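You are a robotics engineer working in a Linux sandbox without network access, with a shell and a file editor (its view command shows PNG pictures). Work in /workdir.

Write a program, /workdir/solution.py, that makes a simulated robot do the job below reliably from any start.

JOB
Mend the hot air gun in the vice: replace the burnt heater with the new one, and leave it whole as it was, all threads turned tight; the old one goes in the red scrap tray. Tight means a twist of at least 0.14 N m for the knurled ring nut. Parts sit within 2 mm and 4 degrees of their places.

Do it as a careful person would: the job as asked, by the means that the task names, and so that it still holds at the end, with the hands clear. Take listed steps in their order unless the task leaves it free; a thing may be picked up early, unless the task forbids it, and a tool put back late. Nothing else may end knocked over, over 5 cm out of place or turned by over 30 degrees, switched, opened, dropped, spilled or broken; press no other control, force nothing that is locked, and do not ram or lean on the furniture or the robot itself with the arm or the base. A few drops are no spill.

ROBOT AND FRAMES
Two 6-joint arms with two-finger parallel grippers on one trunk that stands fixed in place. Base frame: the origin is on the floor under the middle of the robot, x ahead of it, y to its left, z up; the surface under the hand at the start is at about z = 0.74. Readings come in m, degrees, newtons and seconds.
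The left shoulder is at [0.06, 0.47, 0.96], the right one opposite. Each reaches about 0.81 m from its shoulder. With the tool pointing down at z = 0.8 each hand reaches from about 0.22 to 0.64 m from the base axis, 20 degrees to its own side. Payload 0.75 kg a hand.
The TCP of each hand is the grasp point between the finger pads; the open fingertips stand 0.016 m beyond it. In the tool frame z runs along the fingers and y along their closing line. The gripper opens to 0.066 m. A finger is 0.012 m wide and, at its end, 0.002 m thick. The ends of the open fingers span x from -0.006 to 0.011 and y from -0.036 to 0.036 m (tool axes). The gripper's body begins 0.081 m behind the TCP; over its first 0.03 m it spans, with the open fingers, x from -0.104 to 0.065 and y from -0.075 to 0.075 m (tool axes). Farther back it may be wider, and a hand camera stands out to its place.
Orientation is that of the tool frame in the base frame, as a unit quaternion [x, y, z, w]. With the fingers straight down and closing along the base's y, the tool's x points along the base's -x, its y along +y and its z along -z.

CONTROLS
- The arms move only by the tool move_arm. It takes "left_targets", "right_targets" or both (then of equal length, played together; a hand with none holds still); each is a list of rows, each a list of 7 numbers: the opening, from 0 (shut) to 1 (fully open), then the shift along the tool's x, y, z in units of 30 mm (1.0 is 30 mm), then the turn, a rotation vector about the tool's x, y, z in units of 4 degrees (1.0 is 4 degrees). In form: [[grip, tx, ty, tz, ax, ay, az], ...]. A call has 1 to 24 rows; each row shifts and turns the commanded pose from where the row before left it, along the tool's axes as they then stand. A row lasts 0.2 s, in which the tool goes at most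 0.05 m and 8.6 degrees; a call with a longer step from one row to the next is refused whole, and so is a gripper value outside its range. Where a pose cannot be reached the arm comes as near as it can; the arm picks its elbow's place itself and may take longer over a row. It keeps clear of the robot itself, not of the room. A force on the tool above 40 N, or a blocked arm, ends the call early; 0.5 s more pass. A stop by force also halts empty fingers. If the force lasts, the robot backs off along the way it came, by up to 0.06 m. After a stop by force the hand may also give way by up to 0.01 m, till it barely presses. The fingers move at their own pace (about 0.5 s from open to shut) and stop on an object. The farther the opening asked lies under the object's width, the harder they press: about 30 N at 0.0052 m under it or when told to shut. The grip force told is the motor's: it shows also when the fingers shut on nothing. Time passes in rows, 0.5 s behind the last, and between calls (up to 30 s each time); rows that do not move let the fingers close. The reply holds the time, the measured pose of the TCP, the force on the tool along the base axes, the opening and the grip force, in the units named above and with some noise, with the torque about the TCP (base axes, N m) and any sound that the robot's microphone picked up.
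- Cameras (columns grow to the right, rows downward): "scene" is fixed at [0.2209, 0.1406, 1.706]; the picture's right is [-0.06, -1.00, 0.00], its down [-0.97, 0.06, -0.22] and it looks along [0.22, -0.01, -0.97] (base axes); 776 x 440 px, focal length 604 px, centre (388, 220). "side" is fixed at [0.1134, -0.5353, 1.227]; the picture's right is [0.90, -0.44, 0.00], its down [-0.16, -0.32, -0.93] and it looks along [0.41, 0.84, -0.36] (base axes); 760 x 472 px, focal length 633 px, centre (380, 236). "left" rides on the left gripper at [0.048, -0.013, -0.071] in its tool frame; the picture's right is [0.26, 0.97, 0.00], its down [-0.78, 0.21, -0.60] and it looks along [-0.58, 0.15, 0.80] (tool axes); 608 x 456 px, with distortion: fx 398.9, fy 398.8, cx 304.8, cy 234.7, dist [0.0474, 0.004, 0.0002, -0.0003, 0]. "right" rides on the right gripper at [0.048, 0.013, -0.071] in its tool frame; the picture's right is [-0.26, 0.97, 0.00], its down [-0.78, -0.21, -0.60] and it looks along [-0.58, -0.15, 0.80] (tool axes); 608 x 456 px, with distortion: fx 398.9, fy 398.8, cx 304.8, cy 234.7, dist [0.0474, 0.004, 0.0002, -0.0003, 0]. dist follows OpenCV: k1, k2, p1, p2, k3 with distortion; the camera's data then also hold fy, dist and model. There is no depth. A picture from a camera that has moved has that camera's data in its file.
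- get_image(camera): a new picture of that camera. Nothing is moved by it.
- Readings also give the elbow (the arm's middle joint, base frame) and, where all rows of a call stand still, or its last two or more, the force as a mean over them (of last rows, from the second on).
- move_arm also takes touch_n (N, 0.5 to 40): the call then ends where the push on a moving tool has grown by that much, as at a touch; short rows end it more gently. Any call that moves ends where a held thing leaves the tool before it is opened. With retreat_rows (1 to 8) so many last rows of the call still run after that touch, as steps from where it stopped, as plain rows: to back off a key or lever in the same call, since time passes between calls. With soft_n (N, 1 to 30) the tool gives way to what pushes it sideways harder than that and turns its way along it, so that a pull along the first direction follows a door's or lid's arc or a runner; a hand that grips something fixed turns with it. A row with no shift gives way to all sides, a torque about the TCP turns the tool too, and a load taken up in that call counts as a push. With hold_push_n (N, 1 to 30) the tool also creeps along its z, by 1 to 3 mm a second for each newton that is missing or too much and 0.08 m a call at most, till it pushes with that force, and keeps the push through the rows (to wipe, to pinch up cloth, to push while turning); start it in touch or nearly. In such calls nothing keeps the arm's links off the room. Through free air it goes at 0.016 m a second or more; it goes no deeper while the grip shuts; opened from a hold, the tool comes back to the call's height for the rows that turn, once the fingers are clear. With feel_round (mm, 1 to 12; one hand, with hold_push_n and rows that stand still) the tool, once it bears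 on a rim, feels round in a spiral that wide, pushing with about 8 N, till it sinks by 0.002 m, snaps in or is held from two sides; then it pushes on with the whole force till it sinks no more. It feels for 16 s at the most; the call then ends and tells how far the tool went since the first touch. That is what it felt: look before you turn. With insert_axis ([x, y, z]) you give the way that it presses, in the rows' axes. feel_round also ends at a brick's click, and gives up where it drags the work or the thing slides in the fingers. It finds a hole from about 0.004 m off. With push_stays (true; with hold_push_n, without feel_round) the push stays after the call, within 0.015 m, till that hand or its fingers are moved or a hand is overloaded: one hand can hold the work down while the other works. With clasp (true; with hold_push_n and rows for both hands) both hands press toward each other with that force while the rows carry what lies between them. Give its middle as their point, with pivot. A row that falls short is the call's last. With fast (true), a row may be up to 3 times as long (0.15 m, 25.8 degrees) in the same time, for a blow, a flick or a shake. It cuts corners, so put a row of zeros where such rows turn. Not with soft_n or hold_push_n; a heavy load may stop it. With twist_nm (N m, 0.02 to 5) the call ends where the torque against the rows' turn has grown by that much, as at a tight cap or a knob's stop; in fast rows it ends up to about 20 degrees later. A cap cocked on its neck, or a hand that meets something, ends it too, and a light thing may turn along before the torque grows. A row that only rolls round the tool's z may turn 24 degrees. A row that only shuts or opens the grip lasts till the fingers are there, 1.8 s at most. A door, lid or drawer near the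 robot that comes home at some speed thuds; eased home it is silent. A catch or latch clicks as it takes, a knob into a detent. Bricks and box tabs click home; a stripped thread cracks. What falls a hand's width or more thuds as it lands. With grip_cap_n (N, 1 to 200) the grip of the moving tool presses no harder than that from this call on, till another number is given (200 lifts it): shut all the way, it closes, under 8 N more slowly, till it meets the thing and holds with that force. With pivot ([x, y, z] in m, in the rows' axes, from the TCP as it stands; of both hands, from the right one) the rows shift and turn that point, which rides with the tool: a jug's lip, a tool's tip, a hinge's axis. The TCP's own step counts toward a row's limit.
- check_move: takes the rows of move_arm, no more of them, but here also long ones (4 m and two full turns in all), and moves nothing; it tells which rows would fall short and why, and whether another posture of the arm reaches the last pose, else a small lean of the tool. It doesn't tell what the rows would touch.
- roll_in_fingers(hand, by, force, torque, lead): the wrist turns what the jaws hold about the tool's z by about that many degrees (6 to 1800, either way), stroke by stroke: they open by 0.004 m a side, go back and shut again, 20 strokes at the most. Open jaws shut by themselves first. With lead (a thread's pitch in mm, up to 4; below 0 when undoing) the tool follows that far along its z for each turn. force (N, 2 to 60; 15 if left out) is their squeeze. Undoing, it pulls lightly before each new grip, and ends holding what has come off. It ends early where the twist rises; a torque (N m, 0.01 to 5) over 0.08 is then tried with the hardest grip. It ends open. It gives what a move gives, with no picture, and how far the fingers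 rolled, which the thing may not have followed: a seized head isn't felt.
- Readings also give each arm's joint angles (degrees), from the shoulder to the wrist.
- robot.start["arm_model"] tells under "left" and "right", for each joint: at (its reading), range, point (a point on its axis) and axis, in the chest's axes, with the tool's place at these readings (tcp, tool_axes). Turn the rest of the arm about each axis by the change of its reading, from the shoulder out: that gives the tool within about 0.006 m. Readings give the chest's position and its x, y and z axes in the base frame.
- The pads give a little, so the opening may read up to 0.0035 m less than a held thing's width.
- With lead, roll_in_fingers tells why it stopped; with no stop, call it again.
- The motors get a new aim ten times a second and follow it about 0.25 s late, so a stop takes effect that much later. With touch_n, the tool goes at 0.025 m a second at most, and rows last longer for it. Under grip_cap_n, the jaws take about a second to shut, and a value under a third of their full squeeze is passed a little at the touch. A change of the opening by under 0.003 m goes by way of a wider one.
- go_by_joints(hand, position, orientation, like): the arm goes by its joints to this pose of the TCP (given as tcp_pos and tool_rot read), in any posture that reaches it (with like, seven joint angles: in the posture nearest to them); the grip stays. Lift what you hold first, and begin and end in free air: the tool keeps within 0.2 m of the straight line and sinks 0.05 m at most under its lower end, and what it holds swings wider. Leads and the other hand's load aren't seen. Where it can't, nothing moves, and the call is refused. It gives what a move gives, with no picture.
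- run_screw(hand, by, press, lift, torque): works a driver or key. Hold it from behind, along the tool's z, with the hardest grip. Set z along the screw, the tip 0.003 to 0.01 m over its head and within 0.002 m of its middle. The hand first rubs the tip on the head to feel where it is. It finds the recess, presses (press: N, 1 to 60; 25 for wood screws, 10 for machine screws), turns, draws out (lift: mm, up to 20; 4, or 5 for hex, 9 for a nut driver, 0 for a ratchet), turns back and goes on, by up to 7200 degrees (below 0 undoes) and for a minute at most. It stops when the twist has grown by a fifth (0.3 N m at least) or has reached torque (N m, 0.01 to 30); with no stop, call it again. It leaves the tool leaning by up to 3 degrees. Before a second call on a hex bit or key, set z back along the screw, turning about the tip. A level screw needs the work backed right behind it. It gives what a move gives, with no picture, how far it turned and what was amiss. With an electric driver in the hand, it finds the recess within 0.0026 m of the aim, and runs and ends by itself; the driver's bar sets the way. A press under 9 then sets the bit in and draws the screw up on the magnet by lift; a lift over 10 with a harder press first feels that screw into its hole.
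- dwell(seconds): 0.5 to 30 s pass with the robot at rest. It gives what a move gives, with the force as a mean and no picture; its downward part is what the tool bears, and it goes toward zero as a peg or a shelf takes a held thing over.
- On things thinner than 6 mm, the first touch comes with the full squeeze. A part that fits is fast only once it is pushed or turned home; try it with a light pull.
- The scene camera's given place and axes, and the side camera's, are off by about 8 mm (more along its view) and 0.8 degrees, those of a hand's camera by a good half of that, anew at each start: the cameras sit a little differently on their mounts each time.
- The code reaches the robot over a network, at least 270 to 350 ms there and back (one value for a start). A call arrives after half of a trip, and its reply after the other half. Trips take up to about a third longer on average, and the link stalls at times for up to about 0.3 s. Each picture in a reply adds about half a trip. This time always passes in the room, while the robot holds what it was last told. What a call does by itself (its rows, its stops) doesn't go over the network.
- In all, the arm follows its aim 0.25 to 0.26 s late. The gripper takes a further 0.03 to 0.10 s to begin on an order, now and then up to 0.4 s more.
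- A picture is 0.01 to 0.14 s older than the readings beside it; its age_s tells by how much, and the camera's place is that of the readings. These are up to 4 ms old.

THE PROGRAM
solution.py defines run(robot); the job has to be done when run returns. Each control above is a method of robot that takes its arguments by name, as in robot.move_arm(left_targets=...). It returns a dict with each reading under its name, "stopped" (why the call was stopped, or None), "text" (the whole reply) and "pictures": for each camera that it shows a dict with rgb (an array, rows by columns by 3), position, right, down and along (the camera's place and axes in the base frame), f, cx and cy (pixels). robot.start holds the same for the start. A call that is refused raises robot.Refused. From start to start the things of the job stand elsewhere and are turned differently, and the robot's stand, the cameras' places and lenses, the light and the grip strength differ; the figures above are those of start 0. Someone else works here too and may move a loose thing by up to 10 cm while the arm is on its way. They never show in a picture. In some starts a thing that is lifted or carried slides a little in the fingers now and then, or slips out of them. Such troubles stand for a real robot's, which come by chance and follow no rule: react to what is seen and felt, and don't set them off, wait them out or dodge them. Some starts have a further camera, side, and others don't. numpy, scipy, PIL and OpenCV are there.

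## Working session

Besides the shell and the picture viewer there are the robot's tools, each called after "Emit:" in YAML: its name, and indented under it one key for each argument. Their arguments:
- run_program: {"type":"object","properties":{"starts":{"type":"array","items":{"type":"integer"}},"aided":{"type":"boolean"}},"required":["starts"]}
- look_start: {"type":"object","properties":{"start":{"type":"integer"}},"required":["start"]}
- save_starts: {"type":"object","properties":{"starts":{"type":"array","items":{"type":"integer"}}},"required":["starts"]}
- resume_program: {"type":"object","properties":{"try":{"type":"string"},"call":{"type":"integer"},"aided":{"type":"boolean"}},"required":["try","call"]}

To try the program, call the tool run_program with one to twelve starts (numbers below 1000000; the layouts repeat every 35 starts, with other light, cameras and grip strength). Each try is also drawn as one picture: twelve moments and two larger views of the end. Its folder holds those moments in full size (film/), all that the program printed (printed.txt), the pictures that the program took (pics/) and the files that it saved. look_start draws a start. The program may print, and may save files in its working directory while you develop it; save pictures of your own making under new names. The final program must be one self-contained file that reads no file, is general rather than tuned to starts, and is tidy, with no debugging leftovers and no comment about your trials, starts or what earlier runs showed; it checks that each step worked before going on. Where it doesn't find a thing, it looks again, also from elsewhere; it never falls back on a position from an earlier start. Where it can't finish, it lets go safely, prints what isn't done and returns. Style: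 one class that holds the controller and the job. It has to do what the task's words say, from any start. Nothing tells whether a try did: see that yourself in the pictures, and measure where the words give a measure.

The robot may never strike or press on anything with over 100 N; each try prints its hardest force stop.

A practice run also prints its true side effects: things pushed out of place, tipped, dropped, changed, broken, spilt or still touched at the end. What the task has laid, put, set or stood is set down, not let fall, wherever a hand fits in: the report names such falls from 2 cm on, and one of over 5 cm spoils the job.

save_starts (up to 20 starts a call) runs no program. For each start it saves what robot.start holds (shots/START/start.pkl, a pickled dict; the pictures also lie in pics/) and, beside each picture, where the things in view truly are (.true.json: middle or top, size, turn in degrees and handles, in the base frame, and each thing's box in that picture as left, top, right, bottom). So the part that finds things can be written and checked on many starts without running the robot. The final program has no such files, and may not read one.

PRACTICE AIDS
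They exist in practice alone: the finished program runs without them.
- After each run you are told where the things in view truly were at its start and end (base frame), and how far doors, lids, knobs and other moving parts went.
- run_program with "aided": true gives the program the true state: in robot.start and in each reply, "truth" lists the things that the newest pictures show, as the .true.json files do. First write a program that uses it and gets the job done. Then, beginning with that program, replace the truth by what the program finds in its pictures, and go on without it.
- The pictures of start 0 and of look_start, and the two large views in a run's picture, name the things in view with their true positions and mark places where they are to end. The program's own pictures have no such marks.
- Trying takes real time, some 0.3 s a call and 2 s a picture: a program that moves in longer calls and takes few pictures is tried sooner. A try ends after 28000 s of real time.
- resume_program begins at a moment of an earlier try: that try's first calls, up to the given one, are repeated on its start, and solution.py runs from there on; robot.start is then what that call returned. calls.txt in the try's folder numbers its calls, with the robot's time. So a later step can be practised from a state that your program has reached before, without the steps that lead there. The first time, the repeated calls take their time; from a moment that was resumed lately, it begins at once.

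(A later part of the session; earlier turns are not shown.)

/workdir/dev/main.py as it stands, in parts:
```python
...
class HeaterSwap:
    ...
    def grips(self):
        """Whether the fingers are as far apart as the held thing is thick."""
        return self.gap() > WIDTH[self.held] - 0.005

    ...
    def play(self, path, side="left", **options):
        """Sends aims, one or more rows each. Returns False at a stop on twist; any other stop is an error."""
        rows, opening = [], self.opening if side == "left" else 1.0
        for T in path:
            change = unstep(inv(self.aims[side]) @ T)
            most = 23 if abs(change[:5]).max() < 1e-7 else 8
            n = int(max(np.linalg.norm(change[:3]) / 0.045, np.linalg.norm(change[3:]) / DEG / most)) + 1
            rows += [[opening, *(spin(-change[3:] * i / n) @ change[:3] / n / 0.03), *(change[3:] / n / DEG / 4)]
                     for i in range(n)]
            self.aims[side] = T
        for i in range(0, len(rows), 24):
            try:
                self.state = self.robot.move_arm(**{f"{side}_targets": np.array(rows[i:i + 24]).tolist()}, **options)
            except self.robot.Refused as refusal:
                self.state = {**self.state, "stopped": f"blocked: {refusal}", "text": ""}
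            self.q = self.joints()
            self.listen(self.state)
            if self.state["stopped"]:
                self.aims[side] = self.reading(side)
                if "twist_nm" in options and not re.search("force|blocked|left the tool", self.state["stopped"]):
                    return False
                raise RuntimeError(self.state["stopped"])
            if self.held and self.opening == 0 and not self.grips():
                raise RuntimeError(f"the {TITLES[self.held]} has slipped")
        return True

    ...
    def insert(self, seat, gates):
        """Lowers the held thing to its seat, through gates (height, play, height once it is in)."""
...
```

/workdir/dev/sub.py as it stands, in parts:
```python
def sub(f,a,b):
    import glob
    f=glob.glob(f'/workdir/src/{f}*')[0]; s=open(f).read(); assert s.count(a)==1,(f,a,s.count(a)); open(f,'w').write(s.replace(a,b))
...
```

```bash
cd /workdir; cat src/81_nut.py src/82_carry.py src/83_fit.py src/84_main.py src/90_run.py
```

```text
    # ------------------------------------------------------------ the ring nut

    def nut_pose(self, wrist=0):
        """Fingertips on the upper half of the nut, with the last joint at about that angle."""
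        point = apply(self.where("nut"), (0, 0, NUT_HEIGHT + 0.0085))
        for tilt in range(12):
            T = pose(point, facing(self.outward(point), tilt) @ turn("z", -wrist))
            if self.reachable(T, 14):
                return T
        raise RuntimeError("the ring nut is out of reach")

    def roll(self, degrees, pace=20, rest=0, **options):
        """Turns the hand about its own axis; above 0 is anticlockwise from above."""
        n = int(abs(degrees) / pace) + 1
        return self.play([self.aims["left"] @ pose(rotation=turn("z", -degrees * min(k / n, 1)))
                          for k in range(1, n + rest + 1)], **options)

    def wrist(self):
        return self.q[5] / DEG

    def off_centre(self):
        return np.linalg.norm((self.where("hand") - self.nut_pose())[:2, 3])

    def reach_nut(self):
        if not self.on_gun("nut"):
            self.define("nut", "vice", pose((0, 0, NUT_FREE)), (0.4, 0.4, 1.5), 1)
        T = self.nut_pose()
        self.set_gap(0.066)
        self.travel(self.drawn_in(moved(T, 0.05 * T[:3, 0] + 0.03 * UP)))
        self.confirm("vice")
        self.go(moved(self.nut_pose(), 0.008 * UP), pace=0.01)
        self.confirm("vice")
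        self.go(self.nut_pose(), pace=0.005)

    def unwind(self, wrist):
        """Opens and rolls the hand around the nut."""
        self.set_gap(0.054)
        if self.off_centre() > 4 * MM:
            self.go(self.nut_pose(self.wrist()), 2 * MM, pace=0.005)
        self.roll(wrist - self.wrist())

    def pinch_nut(self, wrist, force):
        self.unwind(wrist)
        self.see(self.picture(), *self.family("vice"))
        self.go(self.nut_pose(wrist), 1.5 * MM, pace=0.005)
        self.set_gap(0, grip_cap_n=force)
        if not 0.031 < self.gap() < 0.038:
            raise RuntimeError("the fingers did not close on the ring nut")

    def advance_nut(self, degrees):
        nut = self.things["nut"]
        nut.pose[2, 3] = np.clip(nut.pose[2, 3] + PITCH * degrees / 360, NUT_SEAT, NUT_FREE)
        self.loosen("nut", (0, 0, 0.4), 0)

    def comes_up(self):
        """Pulls lightly, notes whether the hand rose, and goes back."""
        start, q = self.where("hand"), self.q
        self.drive(self.need_posture(moved(start, 0.008 * UP)), pace=0.002)
        rise = self.where("hand")[2, 3] - start[2, 3]
        self.drive(q, pace=0.002)
        return rise > 0.005

    def undo_nut(self):
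        self.reach_nut()
        self.thread = "stuck"
        for stroke in range(8):
            self.pinch_nut(-160, 25 if stroke else 200)
            self.roll(320)
            self.advance_nut(320)
            if stroke >= 3 and self.comes_up():
                self.thread = "free"
                self.unwind(0)
                return
        raise RuntimeError("the ring nut did not come off its thread")

    def screw_down(self):
        """One stroke of tightening, in small steps wherever the nut resists. Tells whether it got tight."""
        easy, hard = 4, 0
        while self.wrist() > -150:
            if easy >= 4:
                easy *= self.roll(max(-160 - self.wrist(), -180), pace=8, twist_nm=0.1)
                continue
            self.roll(-3, pace=2, rest=3)
            twist = self.state["left_wrist_torque"][2]
            easy = easy + 1 if twist < 0.11 else 0
            hard += twist > 0.2
            if twist > TIGHT or hard > 15 or hard > 2 and self.off_centre() > 4 * MM:
                return True
        return False

    def tighten_nut(self):
        self.reach_nut()
        for _ in range(8):
            self.pinch_nut(160, 8 if self.thread == "free" else 200)
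            self.thread = "started"
            tight = self.screw_down()
            self.advance_nut(self.wrist() - 160)
            if tight:
                break
        self.unwind(0)
        self.loosen("nut", (0, 0, 1.5), 0)
        self.confirm("vice")
        self.back_off()
        self.confirm("vice")
        if not tight or self.things["nut"].pose[2, 3] > NUT_SEAT + 1.8 * MM:
            self.thread = "stuck"
            raise RuntimeError("the ring nut did not draw down tight")
        self.thread = "tight"
    # ------------------------------------------------------------ taking and setting down

    def grip_pose(self, name, R):
        """A tilted hand grips nearer to the foot, which its camera must see; no fingertip gets under a lying thing."""
        own = self.where(name)
        point = apply(own, (0, 0, GRIP_HEIGHT[name] - min(0.033 * (1 + own[:3, 2] @ R[:, 2]), 0.013)))
        T = pose(point - R @ PAD, R)
        depth = point[2] - apply(T, FINGERTIP)[:, 2].min()
        return moved(T, lies(own) * max(depth - WIDTH[name] / 2 + MM, 0) * UP)

    def choose_grip(self, name, lift, also):
        """The best way to hold a thing: one that stands also at the poses that also gives, one that lies to right it."""
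        own, best, least = self.where(name), None, np.inf
        if lies(own):
            ways = [(abs(tilt - 90) if name == "old" else 2 * tilt, bearing(own[:3, 2]), tilt - np.arccos(own[2, 2]) / DEG)
                    for tilt in range(50, 121, 4)]
        else:
            ways = [(tilt + abs(swing) / 4, self.outward(own[:3, 3]) + swing, tilt)
                    for swing in range(-60, 61, 10) for tilt in range(0, 61, 4)]
        for cost, heading, tilt in sorted(ways):
            if cost < least:
                T = self.grip_pose(name, facing(heading, tilt))
                poses = [T, moved(T, lift * UP), moved(T, -0.04 * T[:3, 2])] + ([] if lies(own) else also(T))
                cost += self.awkwardness(poses, self.family(name) + ["old", "new"] * (name == "tube" and not lies(own)))
                if cost < least:
                    best, least = T[:3, :3], cost
        if best is None:
            raise RuntimeError(f"there is no way to reach the {TITLES[name]}")
        return best

    def grasp(self, name, lift=0.0, also=lambda T: []):
        self.set_gap(WIDTH[name] + 0.016 if lies(self.where(name)) else 0.05)
        R = self.choose_grip(name, lift, also)
        self.travel(self.drawn_in(moved(self.grip_pose(name, R), -0.05 * R[:, 2])))
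        spot = self.where(name)
        self.confirm(name)
        if np.linalg.norm(unstep(inv(spot) @ self.where(name))[:3]) > 0.012:
            raise RuntimeError(f"the {TITLES[name]} has been moved")
        self.go(self.grip_pose(name, R), pace=0.01)
        self.confirm(name)
        self.go(self.grip_pose(name, R), 1 * MM, pace=0.004)
        self.set_gap(0, grip_cap_n=30)
        if abs(self.gap() - WIDTH[name]) > 0.003:
            raise RuntimeError(f"the fingers did not close on the {TITLES[name]}")
        held = inv(self.where("hand")) @ self.where(name)
        held[1, 3] = 0
        self.held, self.spot = name, self.where(name)[:3, 3]
        self.define(name, "hand", held, 1.2, (2, 2, 7 if lies(self.where(name)) else 2))
        if name == "tube":
            self.define("nut", "tube", pose((0, 0, NUT_SEAT - TUBE_SEAT)), 0.4, 0.5)

    def take(self, name, lift, also=lambda T: []):
        if self.held != name:
            if self.root(name) != "vice":
                self.locate(name)
            self.grasp(name, lift, also)
            self.go(moved(self.where("hand"), lift * UP), pace=0.004)
        self.watch()

    def watch(self, *others):
        """Looks at the held thing, and at others that should be in view."""
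        if self.gap() < 0.004:
            raise RuntimeError(f"the {TITLES[self.held]} has slipped out")
        view, self.spot = self.picture(), self.where(self.held)[:3, 3]
        if self.held == "tube" and (height := self.over_seat("tube")) < 0.02:
            self.define("nut", "tube", pose((0, 0, max(NUT_FREE - height, NUT_SEAT) - TUBE_SEAT)),
                        (0.4, 0.4, 1.5 if height < 0.007 else 0.4), 0.5)
        self.follow(view, self.held)
        return [self.follow(view, name) for name in others]

    def over_seat(self, name):
        """How high a part is over its seat on the gun; infinite if it is elsewhere."""
        *aside, height = apply(inv(self.where("vice")), self.where(name)[:3, 3])
        return height - SEATS[name]["vice"] if np.hypot(*aside) < 0.005 else np.inf

    def bringing(self, goal):
        """The hand's pose that brings the held thing to the goal."""
        return goal @ inv(self.things[self.held].pose)

    def upright(self, position, heading):
        """The held thing upright at a position, turned so that the hand has that heading."""
        R = self.where(self.held)[:3, :3]
        level = aligning(R[:, 2], UP)
        now = bearing(level @ self.where("hand")[:3, 1]) - 90
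        return pose(position, turn("z", heading - now) @ level @ R)

    def release(self, parent=None, gap=0.045):
        name, T = self.held, self.where(self.held)
        self.set_gap(gap)
        self.held = None
        self.define(name, parent, inv(self.where(parent)) @ T, 1.5, 1.5)

    def back_off(self):
        hand = self.where("hand")
        self.go(self.drawn_in(moved(hand, -0.05 * hand[:3, 2])), pace=0.012)

    def free_spot(self):
        """A place on the mat before the vice that is well away from everything."""
        balls = self.obstacles()
        spots = apply(self.where("vice"), np.array(grid((-130, -110), range(-40, 201, 20), 0)) * MM)
        room = (np.linalg.norm(spots[:, None, :2] - balls[:, :2], axis=2) - balls[:, 3]).min(1)
        reach = np.linalg.norm((spots - self.arms["left"].points[0])[:, :2], axis=1)
        return spots[np.argmax(np.minimum(room, 0.065) - 0.1 * abs(reach - 0.4))]

    def lay_pose(self, point, heading, lean):
        """The hand's pose that sets the held thing on a surface, about a point and leaning back from a heading."""
        way, sine = turn("z", heading), np.sin(lean * DEG)
        rise = (0.018 if self.held == "tube" else 0.0095) * sine ** 4
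        goal = self.upright(point + 0.027 * sine * way[:, 0] + rise * UP, heading)
        goal[:3, :3] = spin(-lean * DEG * way[:, 1]) @ goal[:3, :3]
        return self.bringing(goal)

    def choose_lay(self, point, headings, spare=()):
        """The best of the headings, given with their costs, and a lean: the tube upright if it can be, a heater low."""
        leans = {0: 0, -90: 200} if self.held == "tube" else {-90: 0, 50: 0, 45: 10, 40: 20, 35: 30}

        def cost(way):
            poses = [self.lay_pose(point + height * UP, *way) for height in (0, 0.05)]
            swing = wrap(way[0] - self.outward(point))
            return self.awkwardness(poses, spare) + abs(swing) / 9 + headings[way[0]] + leans[way[1]]
        return min(product(headings, leans), key=cost)

    def put_down(self):
        """Sets the held thing down on the mat. What does not stand there is looked for before it is taken again."""
        name, spot = self.held, self.free_spot()
        heading, lean = self.choose_lay(spot, {self.outward(spot) + swing: 0 for swing in range(-120, 121, 20)})
        self.travel(self.lay_pose(spot + 0.03 * UP, heading, lean))
        self.watch()
        self.go(self.lay_pose(spot - 0.002 * UP, heading, lean), pace=0.004)
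        self.release(gap=0.035 if lean else 0.045)
        if lean:
            self.lose(name, spot)
        else:
            self.define("tube", None, pose((*self.where("tube")[:2, 3], TABLE)), (2, 2, 0.3), 0.5)
            self.define("nut", "tube", np.eye(4), 0.4, 0.5)
            self.follow(self.picture(), "tube")
        self.go(moved(self.where("hand"), 0.07 * UP), pace=0.015)

    def park_tube(self):
        if self.on_gun("nut"):
            self.define("nut", "tube", inv(self.where("tube")) @ self.where("nut"), 0.5, 1)
        self.take("tube", 0.075)
        if not self.scrapped and "old" not in self.things:
            self.define("old", "vice", pose((0, 0, HEATER_SEAT)), 0.5, (1, 1, 3))
        self.put_down()

    def scrap_old(self):
        def bottom(height=0.0):
            return apply(self.where("tray"), (0, 0, 0.004 + height))

        if self.held == "old":
            self.locate("tray")
        self.take("old", 0.03)
        across = bearing(self.where("tray")[:3, 0])
        way = self.choose_lay(bottom(), {across: 15, across + 90: 0, across + 180: 15, across + 270: 0}, ["tray"])
        self.travel(self.lay_pose(bottom(0.05), *way))
        for height in (0.02, 0):
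            if not self.watch("tray")[0]:
                raise RuntimeError("the scrap tray is not where it was")
            self.go(self.lay_pose(bottom(height), *way), pace=0.006)
        self.release(gap=0.035)
        del self.things["old"]
        self.scrapped = True
        self.go(moved(self.where("hand"), 0.06 * UP), pace=0.015)
    # ------------------------------------------------------------ putting together

    def guide(self, seat, height, tolerance, stride, most=0.008):
        """Steers the held thing over its seat by the camera as it sinks to a height. Tells whether it got there."""
        lowest, idle = np.inf, 0
        while True:
            self.watch("vice")
            off = self.where(self.held)[:3, 3] - seat()[:3, 3]
            above, aside = off[2] - height, np.linalg.norm(off[:2])
            if above < lowest - 0.5 * MM:
                lowest, idle = above, 0
            if idle > 4 or above < -5 * MM or above < 1.2 * MM and aside < tolerance * (1 + idle / 6):
                return above < 1.2 * MM
            idle += 1
            self.nudge(moved(self.bringing(seat()), off[2] * UP), np.clip(above, -1 * MM, stride), most)

    def insert(self, seat, gates):
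        """Lowers the held thing to its seat, through gates (height, play, height once it is in)."""
        self.travel(self.bringing(moved(seat(), (gates[0][0] + 0.025) * UP)))
        self.watch("vice")
        self.go(self.bringing(moved(seat(), (gates[0][0] + 0.01) * UP)), pace=0.004)
        for height, play, inside in gates:
            self.guide(seat, height + 0.003, play, 0.005)
            idling = self.load()
            for x, y, twist in DITHERS[:6 if self.held == "tube" else None]:
                def aside():
                    return seat() @ pose((x * MM, y * MM, 0), turn("z", twist))
                if self.load() > idling:
                    self.nudge(self.where("hand"), idling - 0.003 - self.load())
                    self.guide(aside, height + 0.003, play, 0)
                if self.guide(aside, inside, 0.003, 0.003, idling + 0.012):
                    break
            else:
                raise RuntimeError(f"the {TITLES[self.held]} did not go into its seat")

    def press(self, depths, until=lambda: False):
        """Pushes straight down, harder step by step, and lets up again."""
        q, idling = self.q, min(self.load(), 0)
        for depth in depths:
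            self.play([self.loaded(q, idling + depth - less) for less in (0.003, 0, 0, 0)])
            if until():
                break
        self.play([self.loaded(self.q, idling + less) for less in (0.006, 0.003, 0)])

    def socket_pose(self, R, height=0.0):
        """Where the heater belongs, turned the way that is nearest to R."""
        seat = self.where("vice") @ pose((0, 0, HEATER_SEAT + height))
        return seat if seat[:3, 0] @ R[:, 0] > 0 else seat @ pose(rotation=turn("z", 180))

    def fit_new(self):
        def at_socket(T):
            start = self.where("new")
            return [self.socket_pose(start[:3, :3], height) @ inv(start) @ T for height in (0, 0.035)]

        def effort(R):
            poses = [self.bringing(self.socket_pose(R, height)) for height in (0.035, 0.015)]
            swing = wrap(bearing(poses[0][:3, 1]) - 90 - self.outward(poses[0][:3, 3]))
            return self.awkwardness(poses, ["vice"]) + abs(swing) if poses[0][2, 2] < -0.4 else np.inf

        if self.on_gun("new") and self.over_seat("new") < 0.004:
            self.grasp("new")
        else:
            self.take("new", 0.03, at_socket)
            R = min((self.where("vice")[:3, :3] @ turn("z", yaw) for yaw in (0, 180)), key=effort)
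            if effort(R) == np.inf:
                return self.put_down()
            self.insert(lambda: self.socket_pose(R), [(0.007, 0.55 * MM, 0.0015)])
        steep = self.where("hand")[2, 2] < -0.9
        if not self.snapped:
            self.press(np.arange(0.01, 0.032 if steep else 0.016, 0.004), lambda: self.snapped)
        self.release("vice")
        self.follow(self.picture(), "vice")
        self.back_off()

    def over_gun(self, T, height):
        """The hand's pose over the gun, facing outward, if it holds the tube as it would at T."""
        seat, tube = apply(self.where("vice"), (0, 0, TUBE_SEAT + height)), self.where("tube")
        R = turn("z", self.outward(seat) - bearing(T[:3, 1]) + 90)
        return pose(seat, R @ tube[:3, :3]) @ inv(tube) @ T

    def refit_tube(self):
        self.take("tube", 0.03, lambda T: [self.over_gun(T, height) for height in (0, 0.09)])
        R = self.upright(np.zeros(3), self.outward(self.where("vice")[:3, 3]))[:3, :3]
        self.insert(lambda: pose(apply(self.where("vice"), (0, 0, TUBE_SEAT)), R),
                    [(0.0625, 1.2 * MM, 0.056), (0.0085, 0.7 * MM, 0)])
        self.press([0.01])
        self.leave_tube()

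    def leave_tube(self):
        self.release("vice")
        self.define("nut", "tube", pose((0, 0, NUT_FREE - TUBE_SEAT)), (0.4, 0.4, 1.5), 1)
        self.follow(self.picture(), "vice")
    # ------------------------------------------------------------ the course of the job

    def next_step(self):
        if not self.surveyed:
            return self.survey
        if self.lost:
            return self.find_lost
        if self.on_gun("tube") and (self.thread == "stuck" or self.thread != "free" and not self.snapped):
            return self.undo_nut
        if lies(self.where("tube")) or not self.snapped and (self.on_gun("tube") or self.held == "tube"):
            return self.park_tube
        if not self.snapped:
            return self.fit_new if self.scrapped else self.scrap_old
        if not self.on_gun("tube") or self.thread == "free" and self.over_seat("tube") > 0.002:
            return self.refit_tube
        return None if self.thread == "tight" else self.tighten_nut

    def lose(self, name, spot):
        for member in self.family(name):
            del self.things[member]
        self.held, self.lost, self.spot = None, name, spot

    def find_lost(self):
        """Finds the part that left the fingers. The burnt heater may stay if it fell into the tray."""
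        name = self.lost
        self.set_gap(0.066)
        self.discover(name, near=self.spot)
        self.locate(name)
        self.lost = None
        if name == "old" and (abs(apply(inv(self.where("tray")) @ self.where("old"), (0, 0, 0.033))) < (0.045, 0.06, 0.02)).all():
            del self.things["old"]
            self.scrapped = True

    def get_clear(self):
        """Takes the hand out of whatever went wrong."""
        if self.held and self.gap() < 0.004:
            self.lose(self.held, (2 * self.spot + self.where(self.held)[:3, 3]) / 3)
        elif self.held and not self.grips():
            # It has slid until the fingers caught a thinner end.
            self.watch("vice")
            if self.held != "tube" or self.over_seat("tube") > 0.056:
                return self.put_down()
            self.go(moved(self.where("hand"), -self.over_seat("tube") * UP), pace=0.004)
            self.leave_tube()
        if not self.held:
            self.set_gap(0.055)
        self.go(self.drawn_in(moved(self.where("hand"), (0.07 if self.held == "tube" else 0.04) * UP)), pace=0.006)

    def withdraw(self):
        self.set_gap(0.066)
        self.travel(pose((0.3, 0.35, 1.03), facing(-20)))

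    def attempt(self, action):
        try:
            action()
        except (RuntimeError, self.robot.Refused) as trouble:
            print(f"Trouble: {trouble}.")
            return False
        return True

    def work(self):
        begun = []
        while (action := self.next_step()) and begun.count(action) < 4:
            begun.append(action)
            if not self.attempt(action):
                self.attempt(self.get_clear)
        if self.held:
            self.attempt(self.put_down)
        self.attempt(self.withdraw)
        left = [what for what, done in (("the burnt heater is not in the scrap tray", self.scrapped),
                                        ("the new heater is not fitted", self.snapped),
                                        ("the ring nut is not tight", self.thread == "tight")) if not done]
        print(f"Not done: {', '.join(left)}." if action else "Done.")
def run(robot):
    HeaterSwap(robot).work()
```

```bash
cd /workdir; cat src/20_mesh.py src/40_vision.py; cat dev/debug.py; cat dev/sub.py dev/build.py dev/dig.py
```

```text
# ---------------------------------------------------------------- shapes

def loft(rings, marks=(), hide=(), solid=True):
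    """Mesh through convex rings (mm). Rings in marks always show, those in hide never."""
    rings = np.asarray(rings, float) / 1000
    m, k = rings.shape[:2]
    nxt = np.roll(rings, -1, 1)
    side = unit(np.cross(nxt[1:] - rings[:-1], rings[1:] - nxt[:-1]))
    cap = unit(np.cross(rings[0], nxt[0]).sum(0))
    normals = np.concatenate([np.tile(-cap, (1, k, 1)), side, np.tile(cap, (1, k, 1))])
    n1 = np.concatenate([normals[:-1], np.roll(side, 1, 1)]).reshape(-1, 3)
    n2 = np.concatenate([normals[1:], side]).reshape(-1, 3)
    ring = np.repeat(np.r_[np.arange(m), np.full(m - 1, -1)], k)
    convex = np.r_[(np.cross(normals[:-1], normals[1:]) * (nxt - rings)).sum(-1).ravel() < 1e-9,
                   np.ones((m - 1) * k, bool)]
    sharp = ((n1 * n2).sum(1) < 0.5) & convex | np.isin(ring, marks)
    keep = ~np.isin(ring, hide)
    blocks = []
    for i in range(m - 1 if solid else 0):
        lo, hi = rings[i, 0] @ cap, rings[i + 1, 0] @ cap
        if hi - lo > 1e-3:
            n = side[i, ::max(1, k // 20)]
            d = (n * rings[i, ::max(1, k // 20)]).sum(1)
            blocks.append(np.r_[np.c_[n, d - 4e-4], [[*cap, hi], [*-cap, -lo]]])
    return Record(a=np.concatenate([rings, rings[:-1]]).reshape(-1, 3)[keep],
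                  b=np.concatenate([nxt, rings[1:]]).reshape(-1, 3)[keep],
                  n1=n1[keep], n2=n2[keep], sharp=sharp[keep], blocks=blocks)


def lathe(profile, at=(0, 0, 0), rotation=np.eye(3), sides=40, **options):
    """Turned part from (radius, height) pairs in mm."""
    t = np.arange(sides) * 2 * np.pi / sides
    rings = [np.c_[r * np.cos(t), r * np.sin(t), np.full(sides, z)] for r, z in profile]
    return loft(np.array(rings) @ rotation.T + at, **options)


def slab(x, y, z, radius, **options):
    """Block over the given ranges in mm, its upright edges rounded."""
    outline = []
    for i, (cx, cy) in enumerate([(x[1] - radius, y[1] - radius), (x[0] + radius, y[1] - radius),
                                  (x[0] + radius, y[0] + radius), (x[1] - radius, y[0] + radius)]):
        t = (i + np.linspace(0, 1, 5 if radius > 0.5 else 2)) * np.pi / 2
        outline += list(np.c_[cx + radius * np.cos(t), cy + radius * np.sin(t)])
    return loft([np.c_[outline, np.full(len(outline), h)] for h in z], **options)


def join(*meshes):
    fields = {key: np.concatenate([getattr(m, key) for m in meshes]) for key in ("a", "b", "n1", "n2", "sharp")}
    return Record(blocks=[block for m in meshes for block in m.blocks], **fields)
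# ---------------------------------------------------------------- pictures

def make_view(picture, camera=None):
    rgb = picture["rgb"].astype(np.float32)
    smooth = cv2.GaussianBlur(rgb, (0, 0), 0.9)
    grey = smooth.mean(2)
    gain = 100 / np.percentile(grey, 80)
    red, green, blue = np.moveaxis(smooth, 2, 0)
    tones = (gain * np.dstack([grey, 1.2 * (red - blue), 1.8 * (green - (red + blue) / 2)])).astype(np.float32)
    tones[..., 1:] = cv2.GaussianBlur(tones[..., 1:], (0, 0), 0.7)
    axes = np.c_[picture["right"], picture["down"], picture["along"]]
    return Record(camera=camera, rgb=smooth, tones=tones, maps=edge_maps(tones), size=np.array(grey.shape[::-1]),
                  told=pose(picture["position"], Rotation.from_matrix(axes).as_matrix()),
                  f=np.array([picture["f"], picture.get("fy", picture["f"])]),
                  c=np.array([picture["cx"], picture["cy"]]), k=np.array(picture.get("dist", [0, 0]))[:2])


def project(view, points):
    """Pixels of points given in the camera's frame."""
    xy = points[..., :2] / np.maximum(points[..., 2:], 1e-3)
    r2 = np.minimum((xy ** 2).sum(-1, keepdims=True), 4)
    return xy * (1 + view.k[0] * r2 + view.k[1] * r2 ** 2) * view.f + view.c


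def rays(view, pixels):
    bent = (np.asarray(pixels, float) - view.c) / view.f
    xy = bent
    for _ in range(4):
        r2 = (xy ** 2).sum(-1, keepdims=True)
        xy = bent / (1 + view.k[0] * r2 + view.k[1] * r2 ** 2)
    return np.concatenate([xy, np.ones_like(xy[..., :1])], -1)


def hidden(points, scene):
    """Which points (camera frame) lie behind a block of the (mesh, pose) pairs."""
    out = np.zeros(len(points), bool)
    reach = 1 - 8e-4 / np.linalg.norm(points, axis=1)
    for mesh, T in scene:
        eye = inv(T)[:3, 3]
        lines = points @ T[:3, :3]
        for block in mesh.blocks:
            rate = lines @ block[:, :3].T
            t = (block[:, 3] - block[:, :3] @ eye) / np.where(abs(rate) < 1e-12, 1e-12, rate)
            enter = np.where(rate < 0, t, 0).max(1)
            leave = np.where(rate >= 0, t, np.inf).min(1)
            out |= (enter < leave) & (enter < reach)
    return out


def edge_points(view, mesh, T, scene, spacing=4.0):
    """Visible edge points of a mesh at T (camera frame), with their edges' directions."""
    to_eye = inv(T)[:3, 3] - mesh.a
    front1, front2 = (mesh.n1 * to_eye).sum(1) > 0, (mesh.n2 * to_eye).sum(1) > 0
    outline = front1 != front2
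    a, b = apply(T, mesh.a), apply(T, mesh.b)
    index = np.flatnonzero((outline | front1 & mesh.sharp) & (a[:, 2] > 0.01) & (b[:, 2] > 0.01))
    length = np.minimum(np.linalg.norm(project(view, a[index]) - project(view, b[index]), axis=1), 900)
    ends = np.cumsum(length)
    marks = np.arange(spacing / 2, ends[-1] if len(ends) else 0, spacing)
    j = np.searchsorted(ends, marks)
    edge, share = index[j], (1 - (ends[j] - marks) / length[j])[:, None]
    points = a[edge] + share * (b[edge] - a[edge])
    pixels = project(view, points)
    ok = ((pixels > 4) & (pixels < view.size - 5)).all(1)
    ok[ok] = ~hidden(points[ok], scene)
    edge, share = edge[ok], share[ok]
    return Record(at=mesh.a[edge] + share * (mesh.b[edge] - mesh.a[edge]), edge=edge, share=share,
                  along=unit(mesh.b[edge] - mesh.a[edge]), outline=outline[edge])


def edge_normals(view, marks, T):
    points = apply(T, marks.at)
    pixels = project(view, points)
    tangent = unit(project(view, points + 1e-4 * marks.along @ T[:3, :3].T) - pixels)
    return pixels, tangent[:, ::-1] * [1, -1]


def edge_offers(view, pixels, normals, reach, count=4):
    """The strongest steps in tone along each normal: their offsets and how clear they are."""
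    offsets = np.arange(-reach - 2, reach + 3)
    profile = 0
    for side in (-1.3, 0, 1.3):
        grid = (pixels + side * normals[:, ::-1] * [1, -1])[:, None] + offsets[:, None] * normals[:, None]
        profile = profile + cv2.remap(view.tones, grid.astype(np.float32), None, cv2.INTER_LINEAR,
                                      borderMode=cv2.BORDER_REPLICATE) / 3
    slope = np.linalg.norm(profile[:, 2:] - profile[:, :-2], axis=2) / 2
    low, mid, high = slope[:, :-2], slope[:, 1:-1], slope[:, 2:]
    where = offsets[2:-2] + 0.5 * (high - low) / np.maximum(2 * mid - low - high, 1e-6)
    level = mid / (0.012 * profile[:, 2:-2, 0] + 0.9)
    clear = np.where((mid > low) & (mid >= high), level ** 3 / (1 + level ** 3) * (1 + 0.15 * np.log1p(level)), 0)
    best = np.argsort(-clear, axis=1)[:, :count]
    return np.take_along_axis(where, best, 1).clip(-99, 99), np.take_along_axis(clear, best, 1)


def choose_edges(where, clear, width):
    """Soft choice among the offers: an offset and a weight for each point."""
    weight = clear * np.exp(-0.5 * (where / width) ** 2)
    total = weight.sum(1)
    return (weight * where).sum(1) / (total + 1e-9), total / (total + 0.25)


def edge_rates(view, marks, T, normals):
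    """Pixels along the normals for each unit of a step of the body in its own frame."""
    points = apply(T, marks.at)
    pixels = project(view, points)
    g = np.stack([((project(view, points + 1e-5 * T[:3, i]) - pixels) * normals).sum(1) / 1e-5 for i in range(3)], 1)
    return np.c_[g, np.cross(marks.at, g)]


def edge_maps(tones):
    """For eight directions, how near each pixel lies to a clear edge that faces that way."""
    gx, gy = (cv2.Sobel(tones, cv2.CV_32F, *order, ksize=3) / 8 for order in ((1, 0), (0, 1)))
    xx, xy, yy = (gx * gx).sum(2), (gx * gy).sum(2), (gy * gy).sum(2)
    level = np.sqrt(xx + yy) / (0.02 * tones[..., 0] + 1.5)
    clear = level ** 3 / (1 + level ** 3)
    facing = np.arctan2(2 * xy, xx - yy)
    maps = []
    for i in range(8):
        m = clear * np.maximum(np.cos(facing - i * np.pi / 4), 0) ** 4
        maps.append(cv2.GaussianBlur(cv2.dilate(m.astype(np.float32), np.ones((3, 3))), (0, 0), 2.0)[::2, ::2])
    maps = np.array(maps)
    return maps - 0.7 * maps.mean(0)


def best_shifts(maps, pixels, normals, reach, count):
    """The shifts in the picture that lay the points best on edges, with their scores."""
    r = int(reach // 2)
    padded = np.pad(maps, ((0, 0), (r, r), (r, r)))
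    bins = np.round(np.arctan2(normals[:, 1], normals[:, 0]) * 8 / np.pi).astype(int) % 8
    score = np.zeros((2 * r + 1, 2 * r + 1), np.float32)
    for (x, y), b in zip(np.round(pixels / 2).astype(int), bins):
        score += padded[b, y:y + 2 * r + 1, x:x + 2 * r + 1]
    ys, xs = np.nonzero(score == cv2.dilate(score, np.ones((7, 7))))
    order = np.argsort(-score[ys, xs])[:count]
    return [(2.0 * np.array([xs[i] - r, ys[i] - r]), score[ys[i], xs[i]] / len(pixels)) for i in order]


def likely_starts(view, pixels, normals, rates, farthest):
    """Changes that bring the points near edges; rates holds their pixels for a standard deviation of each unknown."""
    sway = rates.mean(0)
    spread = sway @ sway.T + 0.5 * np.eye(2)
    shifting = np.linalg.solve(spread, sway).T
    reach = np.clip(3.5 * np.sqrt(np.linalg.eigvalsh(spread)[1]), 4, farthest)
    count = 1 + min(int(reach / 8), 4)
    starts = [shifting @ shift for shift, _ in best_shifts(view.maps, pixels, normals, reach, count)]
    # Where the outline may also be much distorted, sample the chief ways of that.
    still = np.eye(len(shifting)) - shifting @ sway
    _, sizes, ways = np.linalg.svd(np.einsum("ni,nik->nk", normals, rates @ still), full_matrices=False)
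    samples = int(min((sizes ** 2).mean() * len(sizes) / len(pixels) * 4, 60)) * (count > 2)
    offers = []
    for warp in np.random.default_rng(0).normal(0, 1.3, (samples, len(ways[:4]))) @ ways[:4] @ still.T:
        shift, score = best_shifts(view.maps, np.clip(pixels + rates @ warp, 0, view.size - 2), normals, reach, 1)[0]
        offers.append((score, warp + shifting @ shift))
    return starts + [start for _, start in sorted(offers, key=lambda offer: -offer[0])[:3]]
import sys,os,pickle,time,traceback; sys.path.insert(0,'/workdir/dev')
from main import *
import main as _m
np.set_printoptions(suppress=True,precision=1,linewidth=200)
SC=np.r_[[1000]*3,[1/DEG]*3]
TN={'tube':'steel heater tube','nut':'knurled ring nut','new':'new heater','old':'burnt heater','stand':'heater stand','tray':'red scrap tray'}
MID={'tube':.043,'nut':.0075,'new':.033,'old':.033,'stand':.013,'tray':.014}
def fmt(v): return '['+' '.join(f'{x:.1f}' for x in v)+']'
class Proxy:
    def __init__(s,r,owner): s._r=r; s._o=owner; s.start=r.start; s.Refused=getattr(r,'Refused',Exception)
    def __getattr__(s,n):
        f=getattr(s._r,n)
        def g(**k):
            r=f(**k); o=s._o; o.n+=1
            if n=='get_image': o.raw=r['pictures'][k['camera']]; o.truth={t['name']:t for t in r.get('truth') or []}; o.npic+=1
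            else:
                o.moves.append((o.n,n,dict(o.aims),{k:v for k,v in r.items() if k.startswith('left') or k in('clock','stopped')}))
                e=[l for l in r['text'].split('\n') if l and not l.startswith(('right','chest','left','clock','stops so far','stopped in'))]
                if r['stopped'] or e: o.log('  !!',r['stopped'],e)
            if n=='get_image' and 'heard' in r['text']: o.log('  !! img',[l for l in r['text'].split('\n') if 'heard' in l])
            return r
        return g
class Dbg(HeaterSwap):
    def __init__(s,robot):
        s.moves=[]; s.drives=[]; s.n=0; s.npic=0; s.truth={}; s.f=open('log.txt','w'); s.im=None
        s.robot=Proxy(robot,s)
        if 'arm_model' in robot.start and robot.start.get('clock',1)==0: super().__init__(s.robot)
    def log(s,*a): print(s.n,*a,file=s.f,flush=True)
    def snap(s): return {k:v for k,v in s.__dict__.items() if k not in('robot','f','raw','im','state','moves','drives')}|{'state':{k:v for k,v in s.state.items() if k not in('pictures','truth')}}
    def check(s,name): pickle.dump(s.snap(),open(f'ck_{s.n}.pkl','wb')); s.log('=====',name,'t',s.state['clock'])
    def restore(s,path): s.__dict__.update(pickle.load(open(path,'rb')))
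    def picture(s,camera='left'):
        v=super().picture(camera); os.makedirs('v',exist_ok=True)
        pickle.dump((s.snap(),s.raw,camera),open(f'v/{s.n}.pkl','wb'))
        s.im=(255*(s.raw['rgb']/255.)**0.7).astype(np.uint8); s.tag=s.n; cv2.imwrite(f'v/{s.n}.jpg',s.im[...,::-1]); return v
    def draw(s,view,names,change=None,bad=False):
        for n,m in s.outlines(view,names,change).items():
            px,nn=edge_normals(view,m,s.in_view(view,n,change)); d,w=choose_edges(*edge_offers(view,px,nn,3),1.2)
            for p,ww in zip(np.round(px).astype(int),w): s.im[p[1]:p[1]+2,p[0]:p[0]+2]=(255,0,0) if bad else (0,255,0) if ww>.4 else (255,0,255)
        cv2.imwrite(f'v/{s.tag}.jpg',s.im[...,::-1])
    def fit(s,view,names,**k):
        s.lastfit=f=super().fit(view,names,**k); s.__dict__.get('fits',[]).append(f); return f
    def terr(s,names):
        o=[]
        for n in names:
            t=s.truth.get(TN.get(n))
            if t and 'centre' in t:
                T=s.where(n); o.append(f"{n}{fmt((apply(T,(0,0,MID[n]))-t['centre'])*1000)}"+(f"y{wrap(bearing(T[:3,0])-90-t['yaw'],180):.0f}" if n in('new','old','stand','tray') else '')+f" t{np.degrees(np.arccos(min(1,T[2,2]))):.1f}/{t['tilt']}")
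        return ' '.join(o)
    def see(s,view,*names,**k):
        ok=super().see(view,*names,**k); f=s.lastfit
        s.draw(view,names,None if ok else getattr(f,'change',None),not ok)
        s.log('see','OK' if ok else 'FAIL',f'{f.score:.2f} n{getattr(f,"count",0)} s{getattr(f,"strain",0):.0f}',' '.join(f'{n}:{v:.2f}' for n,v in f.scores.items()),
              'M'+fmt(unstep(inv(s.mount)@s.things['left'].pose)*SC) if 'finger a' in names else 'D'+fmt(s.offsets/DEG)+fmt(s.things['hand'].pose[:3,3]*1000),s.terr(names),
              'H'+fmt(unstep(pose(rotation=np.diag([-1.,1,-1]))@s.things[s.held].pose)[:3]*1000) if s.held in names else '')
        del s.lastfit; return ok
    def search(s,view,name,*a,**k):
        ok=super().search(view,name,*a,**k); s.log('search',name,ok,fmt(s.where(name)[:3,3]*1000) if ok else '',s.terr([name]) if ok else '')
        if ok: s.draw(view,[name])
        return ok
    def go(s,T,tolerance=None,*a,**k):
        t=s.state['clock']; r=super().go(T,tolerance,*a,**k); H=s.where('hand')
        s.log('  go',fmt(T[:3,3]*1000),f'h{bearing(T[:3,1])-90:.0f} t{np.degrees(np.arccos(min(1,-T[2,2]))):.0f} err',fmt((H[:3,3]-T[:3,3])*1000),f'{np.linalg.norm(unspin(H[:3,:3].T@T[:3,:3]))/DEG:.1f}',f"{s.state['clock']-t:.0f}s F",fmt(s.state['left_wrist_force'])); return r
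    def drive(s,last,pace=0.03,side='left'):
        q=s.q; r=super().drive(last,pace,side)
        if side=='left': s.drives.append((s.n,q,last,s.q,s.held,pace))
        return r
    def nudge(s,T,sink=0,*a,**k):
        e0=s.where('hand')[:3,3]-T[:3,3]; z=s.reading()[2,3]
        r=super().nudge(T,sink,*a,**k); s.log('    nudge',fmt(e0*1000),'->',fmt((s.where('hand')[:3,3]-T[:3,3])*1000),f"aimz {(s.aims['left'][2,3]-s.reading()[2,3])*1000:.1f} F",fmt(s.state['left_wrist_force']),
            'rel'+fmt(apply(inv(s.where('vice')),s.where(s.held)[:3,3])*1000) if s.held else ''); return r
    def set_gap(s,m,**k):
        r=super().set_gap(m,**k)
        if m==0: s.log('  grip',s.gap(),s.state['left_grasp_force'])
        return r
    def follow(s,view,name):
        s.fits=[]; ok=super().follow(view,name); fs=s.fits; del s.fits
        names=s.family(name); f=max(fs,key=lambda g:g.score+0.03*(g is fs[0]))
        s.draw(view,names,None if ok else getattr(f,'change',None),not ok)
        s.log('fol','OK' if ok else 'FAIL','/'.join(f'{g.score:.2f}' for g in fs),'WIDE' if f is not fs[0] else '',f'n{getattr(f,"count",0)} s{getattr(f,"strain",0):.0f}',' '.join(f'{n}:{v:.2f}' for n,v in f.scores.items()),
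              'D'+fmt(s.offsets/DEG),s.terr(names),'H'+fmt(unstep(pose(rotation=np.diag([-1.,1,-1]))@s.things[s.held].pose)[:3]*1000) if s.held in names else '')
        s.__dict__.pop('lastfit',0); return ok
    def roll(s,degrees,pace=20,**k):
        r=super().roll(degrees,pace,**k)
        if pace<20: s.log(f'    roll {degrees:.0f} w{s.wrist():.1f} tq',s.state['left_wrist_torque'][2],f'off {s.off_centre()*1000:.1f} z{(s.where("hand")[2,3]-.74)*1000:.1f} gap',s.gap())
        return r
    def press(s,*a,**k):
        z=s.where('hand')[:3,3]; n=len(s.moves); super().press(*a,**k)
        s.log('  press',[(round((m[3]['left_tcp_pos'][2]-m[2]['left'][2,3])*1000),m[3]['left_wrist_force'][2]) for m in s.moves[n:]],fmt((s.where('hand')[:3,3]-z)*1000),s.snapped)
    def next_step(s):
        f=super().next_step(); s.check(f.__name__ if f else 'end'); return f
    def attempt(s,action):
        def f():
            try: action()
            except Exception as e: s.log('TROUBLE',action.__name__,e); raise
        return super().attempt(f)
def play(robot,resume=None,steps=None,cls=Dbg):
    J=cls(robot)
    if resume:
        import glob
        J.restore(glob.glob(f'/workdir/runs/{resume[0]}/{resume[1]}.pkl')[0])
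    try:
        if steps:
            for f in steps: f(J)
        else: J.work()
    except BaseException:
        J.log(traceback.format_exc()); print(traceback.format_exc()[-300:])
        try: J.picture(); J.picture('scene')
        except Exception: pass
    pickle.dump((J.moves,J.drives,J.arms['left']),open('moves.pkl','wb'))
    return J
def sub(f,a,b):
    import glob
    f=glob.glob(f'/workdir/src/{f}*')[0]; s=open(f).read(); assert s.count(a)==1,(f,a,s.count(a)); open(f,'w').write(s.replace(a,b))
def between(f,a,b,new):
    import glob
    f=glob.glob(f'/workdir/src/{f}*')[0]; s=open(f).read(); i=s.index(a); j=s.index(b,i) if b else len(s); open(f,'w').write(s[:i]+new+s[j:])
import glob,sys
def text(): return '\n\n\n'.join(open(f).read().strip('\n') if not f.split('/')[-1].startswith(('6','7','8')) else '@@'+open(f).read().strip('\n') for f in sorted(glob.glob('/workdir/src/*.py'))).replace('\n\n\n@@','\n\n')+'\n'
open('/workdir/dev/main.py','w').write(text())
import sys,glob,re,numpy as np
for d in sorted(glob.glob(f'/workdir/runs/{sys.argv[1]}*'),key=lambda s:int(s.split('start')[1])):
    L=open(d+'/log.txt').read().split('\n')
    st=[(l.split()[2],float(l.split()[4])) for l in L if '=====' in l]
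    dur=' '.join(f"{a[0][:5]}{b[1]-a[1]:.0f}" for a,b in zip(st,st[1:]))
    tq=[float(re.search(r'tq (\S+)',l)[1]) for l in L if ' tq ' in l]
    fails=[l.split()[0] for l in L if 'FAIL' in l]; wide=[l.split()[0]+re.search(r' (\w+):',l)[1][:3] for l in L if 'WIDE' in l]
    snd=[l.split()[0]+':'+l.split('heard: ')[1][:14].strip("']") for l in L if 'heard' in l]
    other=[l[:70] for l in L if '!!' in l and 'heard' not in l and 'torque grew' not in l]
    fz=max([float(re.search(r'F \[\S+ \S+ (\S+)\]',l)[1]) for l in L if 'nudge' in l] or [0])
    print(d.split('/')[-1][4:],dur,'| tq',max(tq or [0]),'fz',fz,'| FAIL',fails,'WIDE',wide,snd,other,[l for l in L if 'TROUBLE' in l])
```

```bash
cd /workdir; python3 - <<'E'
import sys; sys.path.insert(0,'dev')
from sub import *
sub('70',"""        for i in range(0, len(rows), 24):
            try:""","""        for i in range(0, len(rows), 24):
            gap = self.gap()
            try:""")
sub('70',"if self.held and self.opening == 0 and not self.grips():","if self.held and self.gap() < gap - 0.004:")
E
python3 dev/build.py; cat solution.py; python3 -c "
import sys; sys.path.insert(0,'dev'); import debug"
```

```text
import sys; sys.path.insert(0,'/workdir/dev')
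from debug import play
def run(robot): play(robot)
```

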